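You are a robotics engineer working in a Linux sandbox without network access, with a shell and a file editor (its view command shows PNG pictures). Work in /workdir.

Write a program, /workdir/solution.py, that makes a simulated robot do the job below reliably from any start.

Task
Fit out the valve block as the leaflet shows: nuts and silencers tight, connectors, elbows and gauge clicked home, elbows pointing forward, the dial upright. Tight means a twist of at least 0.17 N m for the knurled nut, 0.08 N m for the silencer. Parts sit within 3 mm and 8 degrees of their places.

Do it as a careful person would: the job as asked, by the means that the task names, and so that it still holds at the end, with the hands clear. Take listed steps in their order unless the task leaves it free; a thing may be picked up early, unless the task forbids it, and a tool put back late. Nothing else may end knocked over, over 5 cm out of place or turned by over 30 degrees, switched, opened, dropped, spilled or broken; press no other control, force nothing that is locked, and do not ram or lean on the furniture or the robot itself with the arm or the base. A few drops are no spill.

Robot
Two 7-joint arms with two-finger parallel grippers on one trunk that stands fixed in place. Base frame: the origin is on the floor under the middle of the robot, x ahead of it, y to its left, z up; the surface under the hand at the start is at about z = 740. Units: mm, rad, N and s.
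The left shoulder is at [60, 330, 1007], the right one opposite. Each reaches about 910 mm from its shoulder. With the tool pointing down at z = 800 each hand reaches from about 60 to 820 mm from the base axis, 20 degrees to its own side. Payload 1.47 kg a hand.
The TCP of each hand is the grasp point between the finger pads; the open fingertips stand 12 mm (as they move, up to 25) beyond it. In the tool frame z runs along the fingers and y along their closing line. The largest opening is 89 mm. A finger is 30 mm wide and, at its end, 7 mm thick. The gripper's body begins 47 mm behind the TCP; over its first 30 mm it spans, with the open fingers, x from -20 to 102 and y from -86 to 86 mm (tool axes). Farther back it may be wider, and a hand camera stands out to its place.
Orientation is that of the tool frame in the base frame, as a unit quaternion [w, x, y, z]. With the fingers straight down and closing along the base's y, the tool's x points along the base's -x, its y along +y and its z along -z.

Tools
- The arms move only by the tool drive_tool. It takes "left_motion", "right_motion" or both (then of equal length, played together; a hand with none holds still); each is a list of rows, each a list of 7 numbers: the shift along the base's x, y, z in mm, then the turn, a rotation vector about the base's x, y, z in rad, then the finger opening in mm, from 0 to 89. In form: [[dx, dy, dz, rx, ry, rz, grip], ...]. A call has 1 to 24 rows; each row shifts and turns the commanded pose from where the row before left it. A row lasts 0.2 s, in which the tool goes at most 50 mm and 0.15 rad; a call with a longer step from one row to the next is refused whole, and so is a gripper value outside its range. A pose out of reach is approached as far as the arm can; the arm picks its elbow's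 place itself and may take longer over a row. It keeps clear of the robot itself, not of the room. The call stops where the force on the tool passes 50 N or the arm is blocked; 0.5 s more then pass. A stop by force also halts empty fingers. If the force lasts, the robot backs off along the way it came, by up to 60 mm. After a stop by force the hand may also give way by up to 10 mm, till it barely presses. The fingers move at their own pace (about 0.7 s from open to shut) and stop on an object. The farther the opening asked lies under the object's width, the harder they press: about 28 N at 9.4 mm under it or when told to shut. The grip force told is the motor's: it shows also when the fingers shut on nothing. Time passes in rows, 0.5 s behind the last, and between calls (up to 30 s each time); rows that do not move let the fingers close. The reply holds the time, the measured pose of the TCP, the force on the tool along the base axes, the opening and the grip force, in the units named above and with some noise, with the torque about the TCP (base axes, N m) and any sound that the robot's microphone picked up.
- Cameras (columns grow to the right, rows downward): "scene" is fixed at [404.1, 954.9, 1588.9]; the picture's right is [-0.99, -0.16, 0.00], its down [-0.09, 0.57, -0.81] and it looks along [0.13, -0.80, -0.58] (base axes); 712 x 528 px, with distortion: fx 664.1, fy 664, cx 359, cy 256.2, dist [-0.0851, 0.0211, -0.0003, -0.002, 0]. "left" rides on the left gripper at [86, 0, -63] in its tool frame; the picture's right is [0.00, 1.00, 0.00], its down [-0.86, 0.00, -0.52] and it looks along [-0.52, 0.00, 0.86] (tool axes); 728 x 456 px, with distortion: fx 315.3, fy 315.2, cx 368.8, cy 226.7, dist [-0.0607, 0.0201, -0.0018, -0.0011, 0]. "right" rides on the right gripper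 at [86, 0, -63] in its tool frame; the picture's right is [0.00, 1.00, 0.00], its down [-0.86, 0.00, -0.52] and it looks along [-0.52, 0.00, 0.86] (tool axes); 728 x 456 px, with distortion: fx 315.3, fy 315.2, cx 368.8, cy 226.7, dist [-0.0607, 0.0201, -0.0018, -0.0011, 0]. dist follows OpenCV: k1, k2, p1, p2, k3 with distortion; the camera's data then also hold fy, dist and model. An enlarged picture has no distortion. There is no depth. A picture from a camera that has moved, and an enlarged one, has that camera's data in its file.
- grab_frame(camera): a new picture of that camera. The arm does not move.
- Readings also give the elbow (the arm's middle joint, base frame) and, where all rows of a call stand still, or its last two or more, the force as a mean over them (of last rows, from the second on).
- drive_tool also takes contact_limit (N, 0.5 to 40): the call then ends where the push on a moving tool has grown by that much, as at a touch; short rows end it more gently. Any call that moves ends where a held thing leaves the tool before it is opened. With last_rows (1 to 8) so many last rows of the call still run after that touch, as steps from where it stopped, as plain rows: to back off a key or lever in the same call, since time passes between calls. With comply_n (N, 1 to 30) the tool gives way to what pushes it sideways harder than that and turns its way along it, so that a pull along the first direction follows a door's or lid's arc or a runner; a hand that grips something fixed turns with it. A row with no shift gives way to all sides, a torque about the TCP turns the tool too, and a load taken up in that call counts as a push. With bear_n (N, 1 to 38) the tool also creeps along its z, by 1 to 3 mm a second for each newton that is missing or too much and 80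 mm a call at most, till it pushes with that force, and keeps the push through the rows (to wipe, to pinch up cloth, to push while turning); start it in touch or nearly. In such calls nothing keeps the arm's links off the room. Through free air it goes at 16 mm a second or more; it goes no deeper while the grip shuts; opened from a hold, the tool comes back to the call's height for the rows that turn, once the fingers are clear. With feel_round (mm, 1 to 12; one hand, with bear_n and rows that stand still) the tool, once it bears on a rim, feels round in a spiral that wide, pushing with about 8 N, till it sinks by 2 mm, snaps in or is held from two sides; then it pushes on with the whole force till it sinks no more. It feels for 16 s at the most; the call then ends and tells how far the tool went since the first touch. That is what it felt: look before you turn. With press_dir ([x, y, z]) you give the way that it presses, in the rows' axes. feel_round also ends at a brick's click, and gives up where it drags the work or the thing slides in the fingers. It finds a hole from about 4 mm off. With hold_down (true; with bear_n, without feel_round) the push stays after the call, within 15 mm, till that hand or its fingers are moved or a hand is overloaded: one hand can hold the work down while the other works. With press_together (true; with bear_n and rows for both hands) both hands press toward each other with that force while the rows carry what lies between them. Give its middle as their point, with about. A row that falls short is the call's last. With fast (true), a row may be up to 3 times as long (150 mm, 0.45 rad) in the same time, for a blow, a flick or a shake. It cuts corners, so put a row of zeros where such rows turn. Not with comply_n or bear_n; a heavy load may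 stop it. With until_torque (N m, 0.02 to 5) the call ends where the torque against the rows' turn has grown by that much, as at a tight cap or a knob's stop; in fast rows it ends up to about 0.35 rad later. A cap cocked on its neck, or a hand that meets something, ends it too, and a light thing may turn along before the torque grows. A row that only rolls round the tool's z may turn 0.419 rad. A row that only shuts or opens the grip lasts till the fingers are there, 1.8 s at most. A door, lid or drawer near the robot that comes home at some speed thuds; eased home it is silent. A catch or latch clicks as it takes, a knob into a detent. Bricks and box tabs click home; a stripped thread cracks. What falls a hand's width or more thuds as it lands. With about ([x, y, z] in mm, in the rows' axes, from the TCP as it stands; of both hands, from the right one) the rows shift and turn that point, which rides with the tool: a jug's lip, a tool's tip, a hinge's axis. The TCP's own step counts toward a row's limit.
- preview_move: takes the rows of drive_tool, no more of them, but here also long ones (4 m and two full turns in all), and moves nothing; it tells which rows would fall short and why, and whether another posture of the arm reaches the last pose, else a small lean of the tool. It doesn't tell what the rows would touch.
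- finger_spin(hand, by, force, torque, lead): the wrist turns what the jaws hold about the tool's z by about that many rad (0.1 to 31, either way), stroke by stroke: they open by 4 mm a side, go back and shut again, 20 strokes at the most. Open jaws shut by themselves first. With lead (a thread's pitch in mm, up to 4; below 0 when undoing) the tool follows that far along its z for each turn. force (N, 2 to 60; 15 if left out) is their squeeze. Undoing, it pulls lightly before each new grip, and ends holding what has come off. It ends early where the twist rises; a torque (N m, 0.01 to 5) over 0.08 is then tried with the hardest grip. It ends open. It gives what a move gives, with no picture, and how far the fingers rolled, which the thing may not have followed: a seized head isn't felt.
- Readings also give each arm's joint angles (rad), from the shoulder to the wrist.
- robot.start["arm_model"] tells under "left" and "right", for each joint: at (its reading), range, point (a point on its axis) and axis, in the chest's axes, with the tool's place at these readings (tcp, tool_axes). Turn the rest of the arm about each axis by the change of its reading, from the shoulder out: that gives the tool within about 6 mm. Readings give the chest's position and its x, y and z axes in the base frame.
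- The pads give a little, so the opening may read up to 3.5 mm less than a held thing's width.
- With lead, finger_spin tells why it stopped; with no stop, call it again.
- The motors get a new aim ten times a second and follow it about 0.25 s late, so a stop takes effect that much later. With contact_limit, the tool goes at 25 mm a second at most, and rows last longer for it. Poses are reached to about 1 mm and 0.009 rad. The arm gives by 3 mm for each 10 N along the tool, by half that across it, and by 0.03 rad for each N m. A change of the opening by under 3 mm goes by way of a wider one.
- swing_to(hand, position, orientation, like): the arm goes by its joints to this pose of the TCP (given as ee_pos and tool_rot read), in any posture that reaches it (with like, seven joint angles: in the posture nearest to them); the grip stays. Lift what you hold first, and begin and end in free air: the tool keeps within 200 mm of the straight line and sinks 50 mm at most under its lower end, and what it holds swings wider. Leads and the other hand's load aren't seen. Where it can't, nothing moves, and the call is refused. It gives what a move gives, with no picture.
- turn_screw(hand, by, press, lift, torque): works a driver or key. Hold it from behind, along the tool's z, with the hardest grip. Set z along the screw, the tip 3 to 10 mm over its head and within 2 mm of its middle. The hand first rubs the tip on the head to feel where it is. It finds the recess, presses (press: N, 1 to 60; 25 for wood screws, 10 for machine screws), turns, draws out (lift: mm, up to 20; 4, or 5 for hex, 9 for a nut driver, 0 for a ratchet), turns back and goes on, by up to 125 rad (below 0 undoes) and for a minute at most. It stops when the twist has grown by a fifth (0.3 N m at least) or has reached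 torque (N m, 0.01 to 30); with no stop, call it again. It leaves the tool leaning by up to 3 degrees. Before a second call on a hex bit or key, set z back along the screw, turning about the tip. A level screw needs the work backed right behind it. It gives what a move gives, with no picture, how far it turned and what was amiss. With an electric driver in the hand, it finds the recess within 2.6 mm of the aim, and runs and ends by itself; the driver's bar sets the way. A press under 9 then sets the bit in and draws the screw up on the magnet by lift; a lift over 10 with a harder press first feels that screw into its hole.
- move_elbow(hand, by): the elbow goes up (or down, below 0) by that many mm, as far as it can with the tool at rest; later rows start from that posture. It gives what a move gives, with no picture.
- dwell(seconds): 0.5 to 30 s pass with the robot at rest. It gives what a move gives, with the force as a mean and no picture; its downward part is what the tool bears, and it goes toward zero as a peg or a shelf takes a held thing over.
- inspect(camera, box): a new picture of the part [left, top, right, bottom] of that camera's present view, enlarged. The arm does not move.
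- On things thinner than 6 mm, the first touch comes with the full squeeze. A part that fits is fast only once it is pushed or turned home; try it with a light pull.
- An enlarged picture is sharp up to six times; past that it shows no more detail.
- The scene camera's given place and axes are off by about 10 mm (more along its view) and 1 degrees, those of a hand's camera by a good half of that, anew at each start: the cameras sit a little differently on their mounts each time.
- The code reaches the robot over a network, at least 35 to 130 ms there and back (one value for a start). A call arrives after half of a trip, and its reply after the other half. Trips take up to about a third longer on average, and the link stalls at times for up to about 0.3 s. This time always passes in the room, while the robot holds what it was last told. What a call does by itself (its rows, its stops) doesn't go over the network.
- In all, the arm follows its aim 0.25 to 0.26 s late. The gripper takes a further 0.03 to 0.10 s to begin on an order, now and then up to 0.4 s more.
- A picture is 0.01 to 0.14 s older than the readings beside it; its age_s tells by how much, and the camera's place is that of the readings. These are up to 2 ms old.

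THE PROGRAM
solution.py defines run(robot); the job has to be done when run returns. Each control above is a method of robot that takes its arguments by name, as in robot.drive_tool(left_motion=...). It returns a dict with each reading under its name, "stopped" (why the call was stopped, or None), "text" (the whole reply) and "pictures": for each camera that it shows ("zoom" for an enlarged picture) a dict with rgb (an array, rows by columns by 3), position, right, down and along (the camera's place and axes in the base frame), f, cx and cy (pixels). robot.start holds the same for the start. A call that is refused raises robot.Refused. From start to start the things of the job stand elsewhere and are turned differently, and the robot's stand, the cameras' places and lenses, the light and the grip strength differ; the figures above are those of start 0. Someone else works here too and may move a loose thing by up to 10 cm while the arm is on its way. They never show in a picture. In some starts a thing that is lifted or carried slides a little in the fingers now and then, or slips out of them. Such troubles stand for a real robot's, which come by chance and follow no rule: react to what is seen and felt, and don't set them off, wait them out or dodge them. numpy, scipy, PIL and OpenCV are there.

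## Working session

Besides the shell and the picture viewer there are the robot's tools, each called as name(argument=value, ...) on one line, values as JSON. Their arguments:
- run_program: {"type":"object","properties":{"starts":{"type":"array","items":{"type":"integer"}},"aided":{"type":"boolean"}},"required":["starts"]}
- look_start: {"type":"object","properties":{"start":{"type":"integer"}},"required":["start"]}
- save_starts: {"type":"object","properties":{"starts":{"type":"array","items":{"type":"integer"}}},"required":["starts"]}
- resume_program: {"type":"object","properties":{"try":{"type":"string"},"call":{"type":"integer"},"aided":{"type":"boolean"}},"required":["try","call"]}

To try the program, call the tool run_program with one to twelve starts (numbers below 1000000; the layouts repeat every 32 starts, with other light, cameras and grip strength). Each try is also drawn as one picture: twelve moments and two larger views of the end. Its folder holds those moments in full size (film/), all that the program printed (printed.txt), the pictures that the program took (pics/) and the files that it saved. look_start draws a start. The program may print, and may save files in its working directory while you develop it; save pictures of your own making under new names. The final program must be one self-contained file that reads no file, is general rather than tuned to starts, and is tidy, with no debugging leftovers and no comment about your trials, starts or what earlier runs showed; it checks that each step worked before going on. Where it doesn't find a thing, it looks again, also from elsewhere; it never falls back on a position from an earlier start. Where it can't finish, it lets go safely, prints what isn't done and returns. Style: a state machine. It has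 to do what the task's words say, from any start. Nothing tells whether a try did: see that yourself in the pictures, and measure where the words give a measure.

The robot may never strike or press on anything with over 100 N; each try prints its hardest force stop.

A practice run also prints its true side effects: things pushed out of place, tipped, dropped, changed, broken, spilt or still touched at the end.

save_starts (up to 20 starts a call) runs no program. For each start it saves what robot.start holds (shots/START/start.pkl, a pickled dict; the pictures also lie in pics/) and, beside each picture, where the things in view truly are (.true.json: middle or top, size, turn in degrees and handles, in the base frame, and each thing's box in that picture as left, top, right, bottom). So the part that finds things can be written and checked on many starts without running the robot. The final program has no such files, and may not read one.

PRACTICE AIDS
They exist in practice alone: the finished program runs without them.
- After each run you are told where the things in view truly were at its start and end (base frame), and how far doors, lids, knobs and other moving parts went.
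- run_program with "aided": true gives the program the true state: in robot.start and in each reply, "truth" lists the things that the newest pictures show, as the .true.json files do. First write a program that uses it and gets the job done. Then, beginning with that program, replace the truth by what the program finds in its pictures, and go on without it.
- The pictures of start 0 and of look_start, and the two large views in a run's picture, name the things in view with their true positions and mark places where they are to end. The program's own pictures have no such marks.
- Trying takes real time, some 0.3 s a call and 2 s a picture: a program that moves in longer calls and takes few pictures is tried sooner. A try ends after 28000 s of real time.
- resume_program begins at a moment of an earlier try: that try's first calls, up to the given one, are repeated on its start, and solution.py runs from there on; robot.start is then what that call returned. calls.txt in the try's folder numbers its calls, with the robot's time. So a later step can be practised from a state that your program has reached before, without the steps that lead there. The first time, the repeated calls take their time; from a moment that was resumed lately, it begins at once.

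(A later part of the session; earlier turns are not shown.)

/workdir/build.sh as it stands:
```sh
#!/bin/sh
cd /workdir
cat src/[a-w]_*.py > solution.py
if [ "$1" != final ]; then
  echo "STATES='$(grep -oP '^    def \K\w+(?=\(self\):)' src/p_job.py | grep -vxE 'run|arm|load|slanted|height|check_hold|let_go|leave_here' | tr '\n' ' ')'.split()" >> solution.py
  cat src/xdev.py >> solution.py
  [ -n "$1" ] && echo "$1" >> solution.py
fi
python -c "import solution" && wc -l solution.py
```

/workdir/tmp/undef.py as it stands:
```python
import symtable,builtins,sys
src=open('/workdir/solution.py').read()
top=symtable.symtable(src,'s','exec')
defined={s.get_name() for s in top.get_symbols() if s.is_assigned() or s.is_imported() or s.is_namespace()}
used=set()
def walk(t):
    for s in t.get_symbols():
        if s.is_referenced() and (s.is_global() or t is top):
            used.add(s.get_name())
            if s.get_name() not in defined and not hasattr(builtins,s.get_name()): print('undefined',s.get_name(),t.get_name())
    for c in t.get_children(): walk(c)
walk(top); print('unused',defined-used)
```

run_program(starts=[48,80,16])

```text
start 48: the program ran to its end; ended at 152 s after 106 calls; force stops 0; side effects: none; picture: runs/040_start48/film.png
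truly, at the start (base frame, mm): solenoid coil middle [387.0, -80.0, 757.0], turned -109.0 degrees; solenoid coil middle [423.0, 328.0, 757.0], turned 14.0 degrees; solenoid coil middle [259.0, 176.0, 757.0], turned 102.0 degrees; solenoid coil middle [594.0, 55.0, 757.0], turned 169.0 degrees; knurled nut middle [413.0, -369.0, 750.0], turned 35.0 degrees; coil connector middle [389.0, -454.0, 754.0], turned 83.0 degrees; blue elbow middle [251.0, -172.0, 747.0], turned -159.0 degrees; knurled nut middle [534.0, -120.0, 746.0], turned 4.0 degrees; coil connector middle [341.0, -387.0, 758.0], turned -124.0 degrees; red elbow middle [255.0, 99.0, 747.0], turned -161.0 degrees; knurled nut middle [256.0, -96.0, 746.0], turned -41.0 degrees; coil connector middle [253.0, -271.0, 754.0], turned -123.0 degrees; blue elbow middle [599.0, -226.0, 747.0], turned -41.0 degrees; knurled nut middle [554.0, -14.0, 746.0], turned -70.0 degrees; coil connector middle [388.0, -240.0, 754.0], turned 3.0 degrees; red elbow middle [262.0, -36.0, 747.0], turned 46.0 degrees
truly, at the end (base frame, mm): solenoid coil middle [387.0, -80.0, 757.0], turned -109.0 degrees; solenoid coil middle [423.0, 328.0, 757.0], turned 14.0 degrees; solenoid coil middle [259.0, 176.0, 757.0], turned 102.0 degrees; solenoid coil middle [594.0, 55.0, 757.0], turned 169.0 degrees; knurled nut middle [413.0, -369.0, 750.0], turned 35.0 degrees; coil connector middle [389.0, -454.0, 754.0], turned 83.0 degrees; blue elbow middle [251.0, -172.0, 747.0], turned -159.0 degrees; knurled nut middle [534.0, -120.0, 746.0], turned 4.0 degrees; coil connector middle [341.0, -387.0, 758.0], turned -124.0 degrees; red elbow middle [255.0, 99.0, 747.0], turned -161.0 degrees; knurled nut middle [256.0, -96.0,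 746.0], turned -41.0 degrees; coil connector middle [253.0, -271.0, 754.0], turned -123.0 degrees; blue elbow middle [599.0, -226.0, 747.0], turned -41.0 degrees; knurled nut middle [554.0, -14.0, 746.0], turned -70.0 degrees; coil connector middle [388.0, -240.0, 754.0], turned 3.0 degrees; red elbow middle [262.0, -36.0, 747.0], turned 46.0 degrees
t 152 cpu 15 calls 106 effort {} left []

start 80: the program ran to its end; ended at 157 s after 106 calls; force stops 0; side effects: none; picture: runs/040_start80/film.png
truly, at the start (base frame, mm): solenoid coil middle [388.0, -80.0, 757.0], turned -109.0 degrees; solenoid coil middle [423.0, 329.0, 757.0], turned 14.0 degrees; solenoid coil middle [259.0, 176.0, 757.0], turned 102.0 degrees; solenoid coil middle [594.0, 56.0, 757.0], turned 169.0 degrees; knurled nut middle [413.0, -369.0, 750.0], turned 35.0 degrees; coil connector middle [389.0, -454.0, 754.0], turned 83.0 degrees; blue elbow middle [251.0, -172.0, 747.0], turned -159.0 degrees; knurled nut middle [534.0, -120.0, 746.0], turned 4.0 degrees; coil connector middle [341.0, -387.0, 758.0], turned -124.0 degrees; red elbow middle [255.0, 99.0, 747.0], turned -161.0 degrees; knurled nut middle [256.0, -96.0, 746.0], turned -41.0 degrees; coil connector middle [253.0, -271.0, 754.0], turned -123.0 degrees; blue elbow middle [599.0, -225.0, 747.0], turned -41.0 degrees; knurled nut middle [554.0, -14.0, 746.0], turned -70.0 degrees; coil connector middle [388.0, -240.0, 754.0], turned 3.0 degrees; red elbow middle [262.0, -36.0, 747.0], turned 46.0 degrees
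truly, at the end (base frame, mm): solenoid coil middle [388.0, -80.0, 757.0], turned -109.0 degrees; solenoid coil middle [423.0, 329.0, 757.0], turned 14.0 degrees; solenoid coil middle [259.0, 176.0, 757.0], turned 102.0 degrees; solenoid coil middle [594.0, 56.0, 757.0], turned 169.0 degrees; knurled nut middle [413.0, -369.0, 750.0], turned 35.0 degrees; coil connector middle [389.0, -454.0, 754.0], turned 83.0 degrees; blue elbow middle [251.0, -172.0, 747.0], turned -159.0 degrees; knurled nut middle [534.0, -120.0, 746.0], turned 4.0 degrees; coil connector middle [341.0, -387.0, 758.0], turned -124.0 degrees; red elbow middle [255.0, 99.0, 747.0], turned -161.0 degrees; knurled nut middle [256.0, -96.0, 746.0], turned -41.0 degrees; coil connector middle [253.0, -271.0, 754.0], turned -123.0 degrees; blue elbow middle [599.0, -225.0, 747.0], turned -41.0 degrees; knurled nut middle [554.0, -14.0, 746.0], turned -70.0 degrees; coil connector middle [388.0, -240.0, 754.0], turned 3.0 degrees; red elbow middle [262.0, -36.0, 747.0], turned 46.0 degrees
t 157 cpu 16 calls 106 effort {} left []

start 16: the program ran to its end; ended at 163 s after 116 calls; force stops 0; side effects: none; picture: runs/040_start16/film.png
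truly, at the start (base frame, mm): solenoid coil middle [388.0, -80.0, 757.0], turned -109.0 degrees; solenoid coil middle [423.0, 329.0, 757.0], turned 14.0 degrees; solenoid coil middle [259.0, 176.0, 757.0], turned 102.0 degrees; solenoid coil middle [594.0, 56.0, 757.0], turned 169.0 degrees; knurled nut middle [413.0, -369.0, 750.0], turned 35.0 degrees; coil connector middle [389.0, -454.0, 754.0], turned 83.0 degrees; blue elbow middle [251.0, -172.0, 747.0], turned -159.0 degrees; knurled nut middle [534.0, -120.0, 746.0], turned 4.0 degrees; coil connector middle [341.0, -387.0, 758.0], turned -124.0 degrees; red elbow middle [255.0, 99.0, 747.0], turned -161.0 degrees; knurled nut middle [256.0, -96.0, 746.0], turned -41.0 degrees; coil connector middle [253.0, -271.0, 754.0], turned -123.0 degrees; blue elbow middle [599.0, -225.0, 747.0], turned -41.0 degrees; knurled nut middle [554.0, -14.0, 746.0], turned -70.0 degrees; coil connector middle [388.0, -240.0, 754.0], turned 3.0 degrees; red elbow middle [262.0, -36.0, 747.0], turned 46.0 degrees
truly, at the end (base frame, mm): solenoid coil middle [388.0, -80.0, 757.0], turned -109.0 degrees; solenoid coil middle [423.0, 329.0, 757.0], turned 14.0 degrees; solenoid coil middle [259.0, 176.0, 757.0], turned 102.0 degrees; solenoid coil middle [594.0, 56.0, 757.0], turned 169.0 degrees; knurled nut middle [413.0, -369.0, 750.0], turned 35.0 degrees; coil connector middle [389.0, -454.0, 754.0], turned 83.0 degrees; blue elbow middle [251.0, -172.0, 747.0], turned -159.0 degrees; knurled nut middle [534.0, -120.0, 746.0], turned 4.0 degrees; coil connector middle [341.0, -387.0, 758.0], turned -124.0 degrees; red elbow middle [255.0, 99.0, 747.0], turned -161.0 degrees; knurled nut middle [256.0, -96.0,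 746.0], turned -41.0 degrees; coil connector middle [253.0, -271.0, 754.0], turned -123.0 degrees; blue elbow middle [599.0, -225.0, 747.0], turned -41.0 degrees; knurled nut middle [554.0, -14.0, 746.0], turned -70.0 degrees; coil connector middle [388.0, -240.0, 754.0], turned 3.0 degrees; red elbow middle [262.0, -36.0, 747.0], turned 46.0 degrees
t 163 cpu 14 calls 116 effort {} left []
```

```bash
cd /workdir && for s in 48 16; do echo == $s; sed -n '/^# carry/,/^# click/p' runs/040_start$s/log.txt | grep -v "^    pic\|^    fit" | sed 's/ F \[.*\] Tz [-0-9.]* w [0-9.]*//; s/the gauge at y = 130//' | cut -c1-170; done; grep "^!!\|feel" runs/040_start80/log.txt | cut -c1-150; grep -A4 "^# lower" runs/040_start80/log.txt | cut -c1-150
```

```text
== 48
# carry  call 58 cpu 13
    59 drive r {'contact_limit': 15} t91 [  37.4 -314.7   30. ] rel [ 183.21 -171.33    8.37] q [-0.1  0.4 -0.   2.1 -0.1  1.  -0.4] room 15  
    60 swing r  t92 [  30.7 -307.9   32.8] rel [ 176.7  -164.72   11.16] q [-0.1  0.3 -0.   2.1 -0.2  0.9 -0.4] room 22  
    61 swing r  t92 [  17.  -294.4   28.2] rel [ 162.94 -151.28    6.6 ] q [-0.1  0.3  0.   2.2 -0.2  0.9 -0.4] room 34  
    62 swing r  t93 [   2.3 -281.5   28.7] rel [ 148.3  -138.47    7.13] q [-0.1  0.2  0.   2.2 -0.2  0.9 -0.4] room 40  
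    63 swing r  t94 [ -11.6 -268.1   28. ] rel [ 134.42 -125.21    6.36] q [-0.   0.2  0.   2.3 -0.2  0.9 -0.4] room 43  
    64 swing r  t95 [ -26.7 -254.8   27.7] rel [ 119.38 -112.08    6.12] q [-0.   0.2  0.   2.3 -0.2  0.9 -0.4] room 47  
    65 drive r  t99 [-147.4 -141.5   50.3] rel [-0.48  0.22 28.66] q [ 0.2 -0.2  0.2  2.7 -0.1  0.9 -0.3] room 64  
    66 swing r  t100 [-147.5 -142.    49. ] rel [-0.63 -0.29 27.37] q [ 0.4 -0.2  0.   2.7 -0.1  0.9 -0.3] room 54  
# aim  call 66 cpu 13
# lower  call 67 cpu 13
    68 swing r  t101 [-146.3 -141.3   37.5] rel [ 0.33 -0.2  15.68] q [ 0.4 -0.1  0.   2.7 -0.1  0.8 -0.3] room 58  
    69 drive r {'contact_limit': 4} t104 [-146.6 -141.3   21.9] rel [ 0.03 -0.23  0.08] q [ 0.4 -0.1  0.   2.7 -0.1  0.8 -0.2] room 63 STOP row 9:  
# release  call 69 cpu 13
    70 drive r  t105 [-146.7 -141.2   21.8]  q [ 0.4 -0.1  0.   2.7 -0.1  0.8 -0.2] room 63  
    71 drive r {'contact_limit': 15} t106 [-147.6 -141.8   43.7]  q [ 0.4 -0.2  0.   2.7 -0.1  0.9 -0.3] room 56  
    72 swing r  t107 [-147.8 -142.3   72.8]  q [ 0.4 -0.2  0.   2.7 -0.1  1.  -0.3] room 47  
# choose  call 72 cpu 13
# examine  call 72 cpu 13
    73 drive r  t108 [-147.7 -142.2   72.7]  q [ 0.4 -0.2  0.   2.7 -0.1  1.  -0.3] room 47  
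    74 swing r  t110 [-145.1 -139.6   96.2]  q [ 0.4 -0.5  0.   2.8 -0.   0.8 -0.5] room 16  
    76 swing r  t112 [-144.  -149.4   95.7]  q [ 0.3 -0.5  0.   2.8  0.   0.8  1. ] room 22  
  part [-149.8  -144.45    4.56] tilt 0 True 0.90 0.98 move right fit 40 (6.0, 6.0) lean [0. 0.] tool [ 0.    0.   25.89] goal [-28. 130.  10.]
# approach  call 77 cpu 14
    78 drive r  t114 [-144.2 -149.4   95.5]  q [ 0.3 -0.5  0.   2.8  0.   0.8  1. ] room 21  
    79 swing r  t115 [-150.2 -144.7   66.3]  q [ 0.4 -0.4 -0.   2.9 -0.   0.7  1.2] room 22  
    80 swing r  t116 [-149.7 -144.6   41.7]  q [ 0.4 -0.4 -0.   2.9 -0.   0.6  1.2] room 32  
    82 swing r  t116 [-149.9 -144.4   41.6]  q [ 0.4 -0.4 -0.   2.9 -0.   0.6  1.2] room 32  
# grasp  call 82 cpu 14
    83 drive r {'contact_limit': 5} t118 [-149.9 -144.2   22.7]  q [ 0.4 -0.3  0.   2.9 -0.   0.5  1.2] room 40  
    84 drive r  t120 [-150.  -144.    22.8]  q [ 0.3 -0.3  0.   2.9 -0.   0.5  1.2] room 40  
# carry  call 84 cpu 14
    85 drive r {'contact_limit': 15} t121 [-150.2 -144.7   42.5] rel [-121.68 -275.33    6.39] q [ 0.3 -0.4  0.   2.9 -0.   0.6  1.2] room 32  
    86 swing r  t122 [-150.3 -134.    45.2] rel [-121.84 -264.58    9.1 ] q [ 0.4 -0.4  0.   2.9  0.   0.6  1.2] room 34  
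    87 swing r  t123 [-150.6 -112.3   45.4] rel [-122.1  -242.72    9.32] q [ 0.4 -0.3  0.   2.9  0.   0.6  1.4] room 35  
    88 swing r  t124 [-150.1  -91.4   45.1] rel [-121.76 -222.03    9.04] q [ 0.5 -0.3  0.   2.8 -0.   0.6  1.5] room 41  
    89 swing r  t125 [-148.9  -70.    45.2] rel [-120.49 -200.61    9.16] q [ 0.5 -0.2  0.1  2.8  0.   0.6  1.6] room 52  
    90 drive r  t130 [-27.6 129.8  58.5] rel [ 0.2  -0.67 22.42] q [ 0.7  0.4  0.1  2.  -0.   0.8  2.6] room 93  
    91 drive r  t131 [-27.1 130.6  64.6] rel [ 0.75  0.16 28.52] q [ 0.7  0.4  0.1  2.  -0.   0.8  2.6] room 93  
    92 swing r  t132 [-28.3 130.3  63.3] rel [-0.45 -0.14 27.23] q [0.8 0.4 0.  2.  0.  0.8 2.6] room 93  
# aim  call 92 cpu 14
# lower  call 93 cpu 14
    94 swing r  t133 [-27.8 130.8  51.5] rel [ 0.4   0.01 15.28] q [ 0.8  0.4 -0.   2.   0.   0.8  2.6] room 93  
    95 swing r  t134 [-27.9 130.7  51.6] rel [ 0.3  -0.09 15.38] q [ 0.8  0.4 -0.   2.   0.   0.8  2.6] room 93  
    96 drive r {'contact_limit': 4} t136 [-28.1 130.8  36.1] rel [ 0.13  0.06 -0.12] q [ 0.8  0.4 -0.   2.   0.   0.7  2.6] room 93 STOP row 9:  | heard: snap
# click  call 96 cpu 14
== 16
# carry  call 58 cpu 12
    59 drive r {'contact_limit': 15} t96 [  35.  -312.8   30.2] rel [ 183.62 -171.36    8.48] q [-0.1  0.3  0.   2.2 -0.4  0.8 -1. ] room 37  
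    60 swing r  t97 [  27.8 -306.3   33.5] rel [ 176.47 -165.14   11.82] q [-0.1  0.2  0.   2.3 -0.4  0.8 -1. ] room 40  
    61 swing r  t98 [  13.9 -293.    28.7] rel [ 162.7  -151.81    7.02] q [-0.1  0.2  0.   2.3 -0.4  0.7 -1. ] room 42  
    62 swing r  t99 [  -1.  -279.9   28.5] rel [ 148.09 -138.7     6.82] q [-0.   0.2  0.   2.4 -0.4  0.7 -1. ] room 45  
    63 swing r  t100 [ -14.6 -266.2   27.9] rel [ 134.42 -124.92    6.22] q [-0.   0.1  0.1  2.4 -0.4  0.7 -1. ] room 48  
    64 swing r  t100 [ -29.  -253.5   28.8] rel [ 120.19 -112.29    7.14] q [-0.   0.1  0.1  2.5 -0.4  0.7 -0.9] room 50  
    65 swing r  t101 [ -43.  -239.9   28.6] rel [106.3  -98.61   6.93] q [ 0.   0.   0.1  2.5 -0.4  0.7 -0.9] room 53  
    66 swing r  t102 [ -57.8 -226.7   28. ] rel [ 91.56 -85.53   6.35] q [ 0.   0.   0.1  2.6 -0.4  0.7 -0.9] room 55  
    67 swing r  t103 [ -72.3 -214.    28.2] rel [ 77.13 -72.79   6.45] q [ 0.1 -0.   0.1  2.6 -0.4  0.7 -0.9] room 58  
    68 swing r  t104 [ -86.4 -200.7   34.6] rel [ 63.21 -59.55  12.87] q [ 0.2 -0.1 -0.   2.7 -0.4  0.7 -0.9] room 55  
    69 swing r  t105 [ -99.9 -187.3   34.5] rel [ 49.64 -46.13  12.78] q [ 0.3 -0.1  0.   2.7 -0.4  0.7 -0.9] room 56  
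    70 swing r  t106 [-114.1 -174.4   44.6] rel [ 35.59 -33.17  22.89] q [ 0.3 -0.2  0.   2.7 -0.3  0.7 -0.9] room 53  
    71 swing r  t106 [-128.7 -160.9   45.2] rel [ 21.17 -19.83  23.51] q [ 0.4 -0.2  0.   2.8 -0.3  0.7 -0.9] room 48  
    72 swing r  t107 [-143.1 -148.    44. ] rel [ 6.79 -6.85 22.31] q [ 0.4 -0.2  0.   2.8 -0.3  0.7 -0.8] room 48  
    73 swing r  t108 [-149.6 -141.1   49.1] rel [ 0.39  0.07 27.41] q [ 0.5 -0.3  0.   2.8 -0.3  0.8 -0.8] room 46  
    74 swing r  t109 [-149.4 -141.2   49. ] rel [ 0.59 -0.03 27.31] q [ 0.5 -0.3  0.   2.8 -0.3  0.8 -0.8] room 46  
# aim  call 74 cpu 12
# lower  call 75 cpu 12
    76 swing r  t110 [-150.  -141.7   37. ] rel [-0.26 -0.46 15.36] q [ 0.4 -0.2  0.1  2.8 -0.3  0.7 -0.8] room 53  
    77 swing r  t111 [-150.  -141.6   37.1] rel [-0.23 -0.33 15.45] q [ 0.4 -0.2  0.1  2.8 -0.3  0.7 -0.8] room 53  
    78 drive r {'contact_limit': 4} t114 [-149.  -141.1   22.3] rel [0.72 0.12 0.65] q [ 0.4 -0.2  0.1  2.8 -0.4  0.7 -0.8] room 60 STOP row 9:  
# release  call 78 cpu 12
    79 drive r  t115 [-149.  -141.    22.4]  q [ 0.4 -0.2  0.1  2.8 -0.4  0.7 -0.8] room 60  
    80 drive r {'contact_limit': 15} t116 [-150.3 -141.    42.2]  q [ 0.5 -0.2  0.1  2.8 -0.3  0.8 -0.8] room 50  
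    81 swing r  t117 [-150.4 -141.3   71.6]  q [ 0.5 -0.3  0.   2.8 -0.3  0.9 -0.9] room 33  
# choose  call 81 cpu 12
# examine  call 81 cpu 12
    82 drive r  t118 [-150.4 -141.2   71.4]  q [ 0.5 -0.3  0.   2.8 -0.3  0.9 -0.9] room 34  
    83 swing r  t120 [-144.4 -140.4   95.1]  q [ 0.4 -0.5  0.   2.8 -0.   0.8 -0.5] room 18  
    85 swing r  t122 [-143.5 -150.1   95.9]  q [ 0.3 -0.5  0.   2.8  0.   0.8  1. ] room 21  
  part [-149.01 -145.25    5.4 ] tilt 0 True 0.82 1.00 move right fit 40 (6.0, 6.0) lean [0. 0.] tool [ 0.    0.   25.89] goal [-28. 130.  10.]
# approach  call 86 cpu 13
    87 drive r  t124 [-143.5 -150.1   95.9]  q [ 0.3 -0.5  0.   2.8  0.   0.8  1. ] room 21  
    88 swing r  t125 [-149.2 -145.4   67.3]  q [ 0.4 -0.4 -0.   2.9 -0.   0.7  0.8] room 24  
    89 swing r  t126 [-149.6 -145.2   41.8]  q [ 0.4 -0.4 -0.   2.9 -0.   0.6  0.8] room 33  
    91 swing r  t127 [-149.3 -145.5   43.2]  q [ 0.4 -0.4 -0.   2.9 -0.   0.6  0.9] room 33  
# grasp  call 91 cpu 13
    92 drive r {'contact_limit': 5} t128 [-149.6 -145.2   24.3]  q [ 0.4 -0.3 -0.   2.9 -0.   0.5  0.9] room 41  
    93 drive r  t130 [-149.7 -145.2   24.3]  q [ 0.4 -0.3 -0.   2.9 -0.   0.5  0.9] room 41  
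# carry  call 93 cpu 13
    94 drive r {'contact_limit': 15} t131 [-148.2 -144.8   42.1] rel [-119.72 -275.19    5.79] q [ 0.4 -0.4  0.   2.9 -0.   0.6  0.9] room 34  
    95 swing r  t132 [-149.2 -145.1   45.1] rel [-120.71 -275.49    8.79] q [ 0.4 -0.4  0.   2.9 -0.   0.6  0.9] room 33  
    96 swing r  t133 [-149.4 -123.4   45.6] rel [-120.99 -253.77    9.27] q [ 0.4 -0.3  0.1  2.9  0.   0.6  1. ] room 39  
    97 swing r  t134 [-149.3 -102.2   45.4] rel [-120.84 -232.62    9.05] q [ 0.5 -0.3 -0.   2.9 -0.   0.6  1.1] room 38  
    98 swing r  t135 [-149.7  -81.5   45.5] rel [-121.3  -211.94    9.22] q [ 0.5 -0.3  0.   2.8  0.   0.6  1.3] room 48  
    99 swing r  t136 [-147.4  -61.    46.1] rel [-119.   -191.47    9.8 ] q [ 0.5 -0.2  0.1  2.8  0.   0.6  1.4] room 58  
    100 drive r  t141 [-29.1 131.3  63.2] rel [-1.05  0.6  26.91] q [ 0.7  0.4  0.1  2.  -0.   0.8  2.4] room 92  
    101 swing r  t142 [-27.7 130.8  63.7] rel [ 0.35  0.1  27.41] q [ 0.8  0.4  0.   2.  -0.   0.8  2.3] room 92  
# aim  call 101 cpu 13
# lower  call 102 cpu 13
    103 swing r  t143 [-28.2 130.7  51.9] rel [-0.35 -0.25 15.43] q [0.8 0.4 0.  2.  0.  0.8 2.3] room 92  
    104 swing r  t144 [-28.1 130.7  52.1] rel [-0.24 -0.25 15.63] q [0.8 0.4 0.  2.  0.  0.8 2.3] room 92  
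    105 drive r {'contact_limit': 4} t146 [-27.9 130.4  37.8] rel [ 0.03 -0.46  1.33] q [ 0.8  0.4  0.   2.  -0.   0.7  2.3] room 92 STOP row 9:  
# click  call 105 cpu 13
# lower the gauge at y = 130 call 68 cpu 14
    69 swing r  t103 [-148.6  141.4   38.4] rel [-0.3   0.73 15.86] F [ 0.   0.4 -0.1] Tz 0.02 w 39.40 q [ 0.6  0.4  0.4  2.  -0.3  1.1 -0.1] room 157
    70 swing r  t104 [-148.6  141.1   38.2] rel [-0.3   0.43 15.66] F [-0.4  0.8 -0.4] Tz -0.02 w 39.40 q [ 0.6  0.4  0.4  2.  -0.3  1.1 -0.1] room 15
    71 swing r  t105 [-148.6  141.1   38.2] rel [-0.3   0.43 15.66] F [-0.1 -0.2 -0.2] Tz -0.02 w 39.40 q [ 0.6  0.4  0.4  2.  -0.3  1.1 -0.1] room 15
    72 swing r  t105 [-147.5  139.8   37.9] rel [ 0.79 -0.87 15.36] F [ 0.4 -0.3  0.3] Tz -0.01 w 39.40 q [ 0.6  0.4  0.4  2.  -0.3  1.1 -0.1] room 15
--
# lower the gauge at y = 130 call 92 cpu 15
    93 swing r  t130 [-27.5 130.1  50. ] rel [-0.    0.27 15.32] F [ 0.1 -0.3 -1. ] Tz 0.02 w 39.60 q [ 0.8  0.4 -0.   2.   0.   0.8 -0. ] room 154  
    94 drive r {'contact_limit': 4} t133 [-27.6 130.3  35.1] rel [0.   0.5  0.42] F [ 0.8 -1.1  2.4] Tz 0.01 w 39.60 q [ 0.8  0.4 -0.   2.   0.   0.8 
# click the gauge at y = 130 call 94 cpu 15
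    95 drive r {'bear_n': 12} t134 [-27.7 129.6  34.3] rel [-0.12 -0.16 -0.37] F [-4.  -3.9 12.4] Tz -0.01 w 39.60 q [ 0.8  0.4 -0.   2.   0.   0.8 -0
```

```bash
cd /workdir && ./build.sh final && python3 tmp/undef.py; awk 'length>120' solution.py; cp solution.py tmp/final_v4.py; diff tmp/final_v3.py solution.py; grep -n "open(\|pickle\|os\.\|_START" solution.py | head
```

```text
2755 solution.py
unused {'run', '_', 'tray_shape'}
64a65,69
> def step_between(start, end):
>     """The shift and the turn that take one pose to another."""
>     return np.concatenate([end[:3, 3] - start[:3, 3], turn_of(end @ inverse(start))])
> 
> 
189c194
< RACK_X, RACK_TOP, HOLE_DEPTH = -150.0, -10.0, 14.2
---
> RACK_X, RACK_TOP, HOLE_DEPTH = -150.0, -10.0, 12.7
1162c1167
<             way = np.concatenate([end[:3, 3] - start[:3, 3], turn_of(end @ inverse(start))])
---
>             way = step_between(start, end)
1626a1632,1637
> def keeps_line(arm, joints):
>     """Whether a move by the joints to a posture takes the hand along a straight line."""
>     start, middle, end = spread_out(arm.chain.tool_poses(np.linspace(arm.joints, joints, 3)), HAND_BALLS[::2, :3])
>     return norm(middle - (start + end) / 2).max() < 2.5 and np.abs(joints - arm.joints).max() < 1
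> 
> 
1648a1660,1667
>     def near_wall(self, arm, poses):
>         """At which poses of the tool the arm has too little room for its elbow to stray."""
>         near = self.wall_room(arm, self.postures(arm, poses)[0]) < 50
>         for swivel in (0.6, -0.6):
>             joints, reached = arm.chain.solve(poses, swivel)
>             near |= reached & (self.wall_room(arm, joints) < 25)
>         return near
> 
1803,1804c1822
<         near_wall = np.flatnonzero(self.wall_room(arm, self.postures(arm, np.array(poses))[0]) < 50)
<         by_joints = near_wall.max(initial=-1) + 1
---
>         by_joints = np.flatnonzero(self.near_wall(arm, np.array(poses))).max(initial=-1) + 1
1815,1822c1833,1848
<         """A short move. It is made by the joints, which is more exact, where the hand then keeps to its line."""
<         for (joints,), (found,) in (self.postures(arm, pose[None]), arm.chain.solve(pose[None], start=arm.joints)):
<             tools = arm.chain.tool_poses(np.linspace(arm.joints, joints, 3))
<             start, middle, end = spread_out(tools, HAND_BALLS[::2, :3])
<             if found and norm(middle - (start + end) / 2).max() < 2.5 and np.abs(joints - arm.joints).max() < 1:
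<                 arm.swing(pose, joints)
<                 return
<         if stopped := arm.drive(pose, 5, contact_limit=10):
---
>         """A short move. It is made by the joints, which is more exact, where the hand then keeps to its line.
> 
>         An elbow that would come close to the wall is brought round to its planned place, step by step.
>         """
>         (planned,), (found,) = self.postures(arm, pose[None])
>         (kept,), (reached,) = arm.chain.solve(pose[None], start=arm.joints)
>         if found and keeps_line(arm, planned):
>             arm.swing(pose, planned)
>         elif found and self.wall_room(arm, kept[None])[0] < 25 and np.abs(planned - arm.joints).max() < 1.3:
>             step = step_between(arm.aim, pose) / 4
>             for joints in (*np.linspace(arm.joints, planned, 4)[1:], planned):
>                 stop = nudge(arm.aim, step, arm.aim[:3, 3])
>                 arm.swing(stop, arm.chain.solve(stop[None], start=joints)[0][0])
>         elif reached and keeps_line(arm, kept):
>             arm.swing(pose, kept)
>         elif stopped := arm.drive(pose, 5, contact_limit=10):
```

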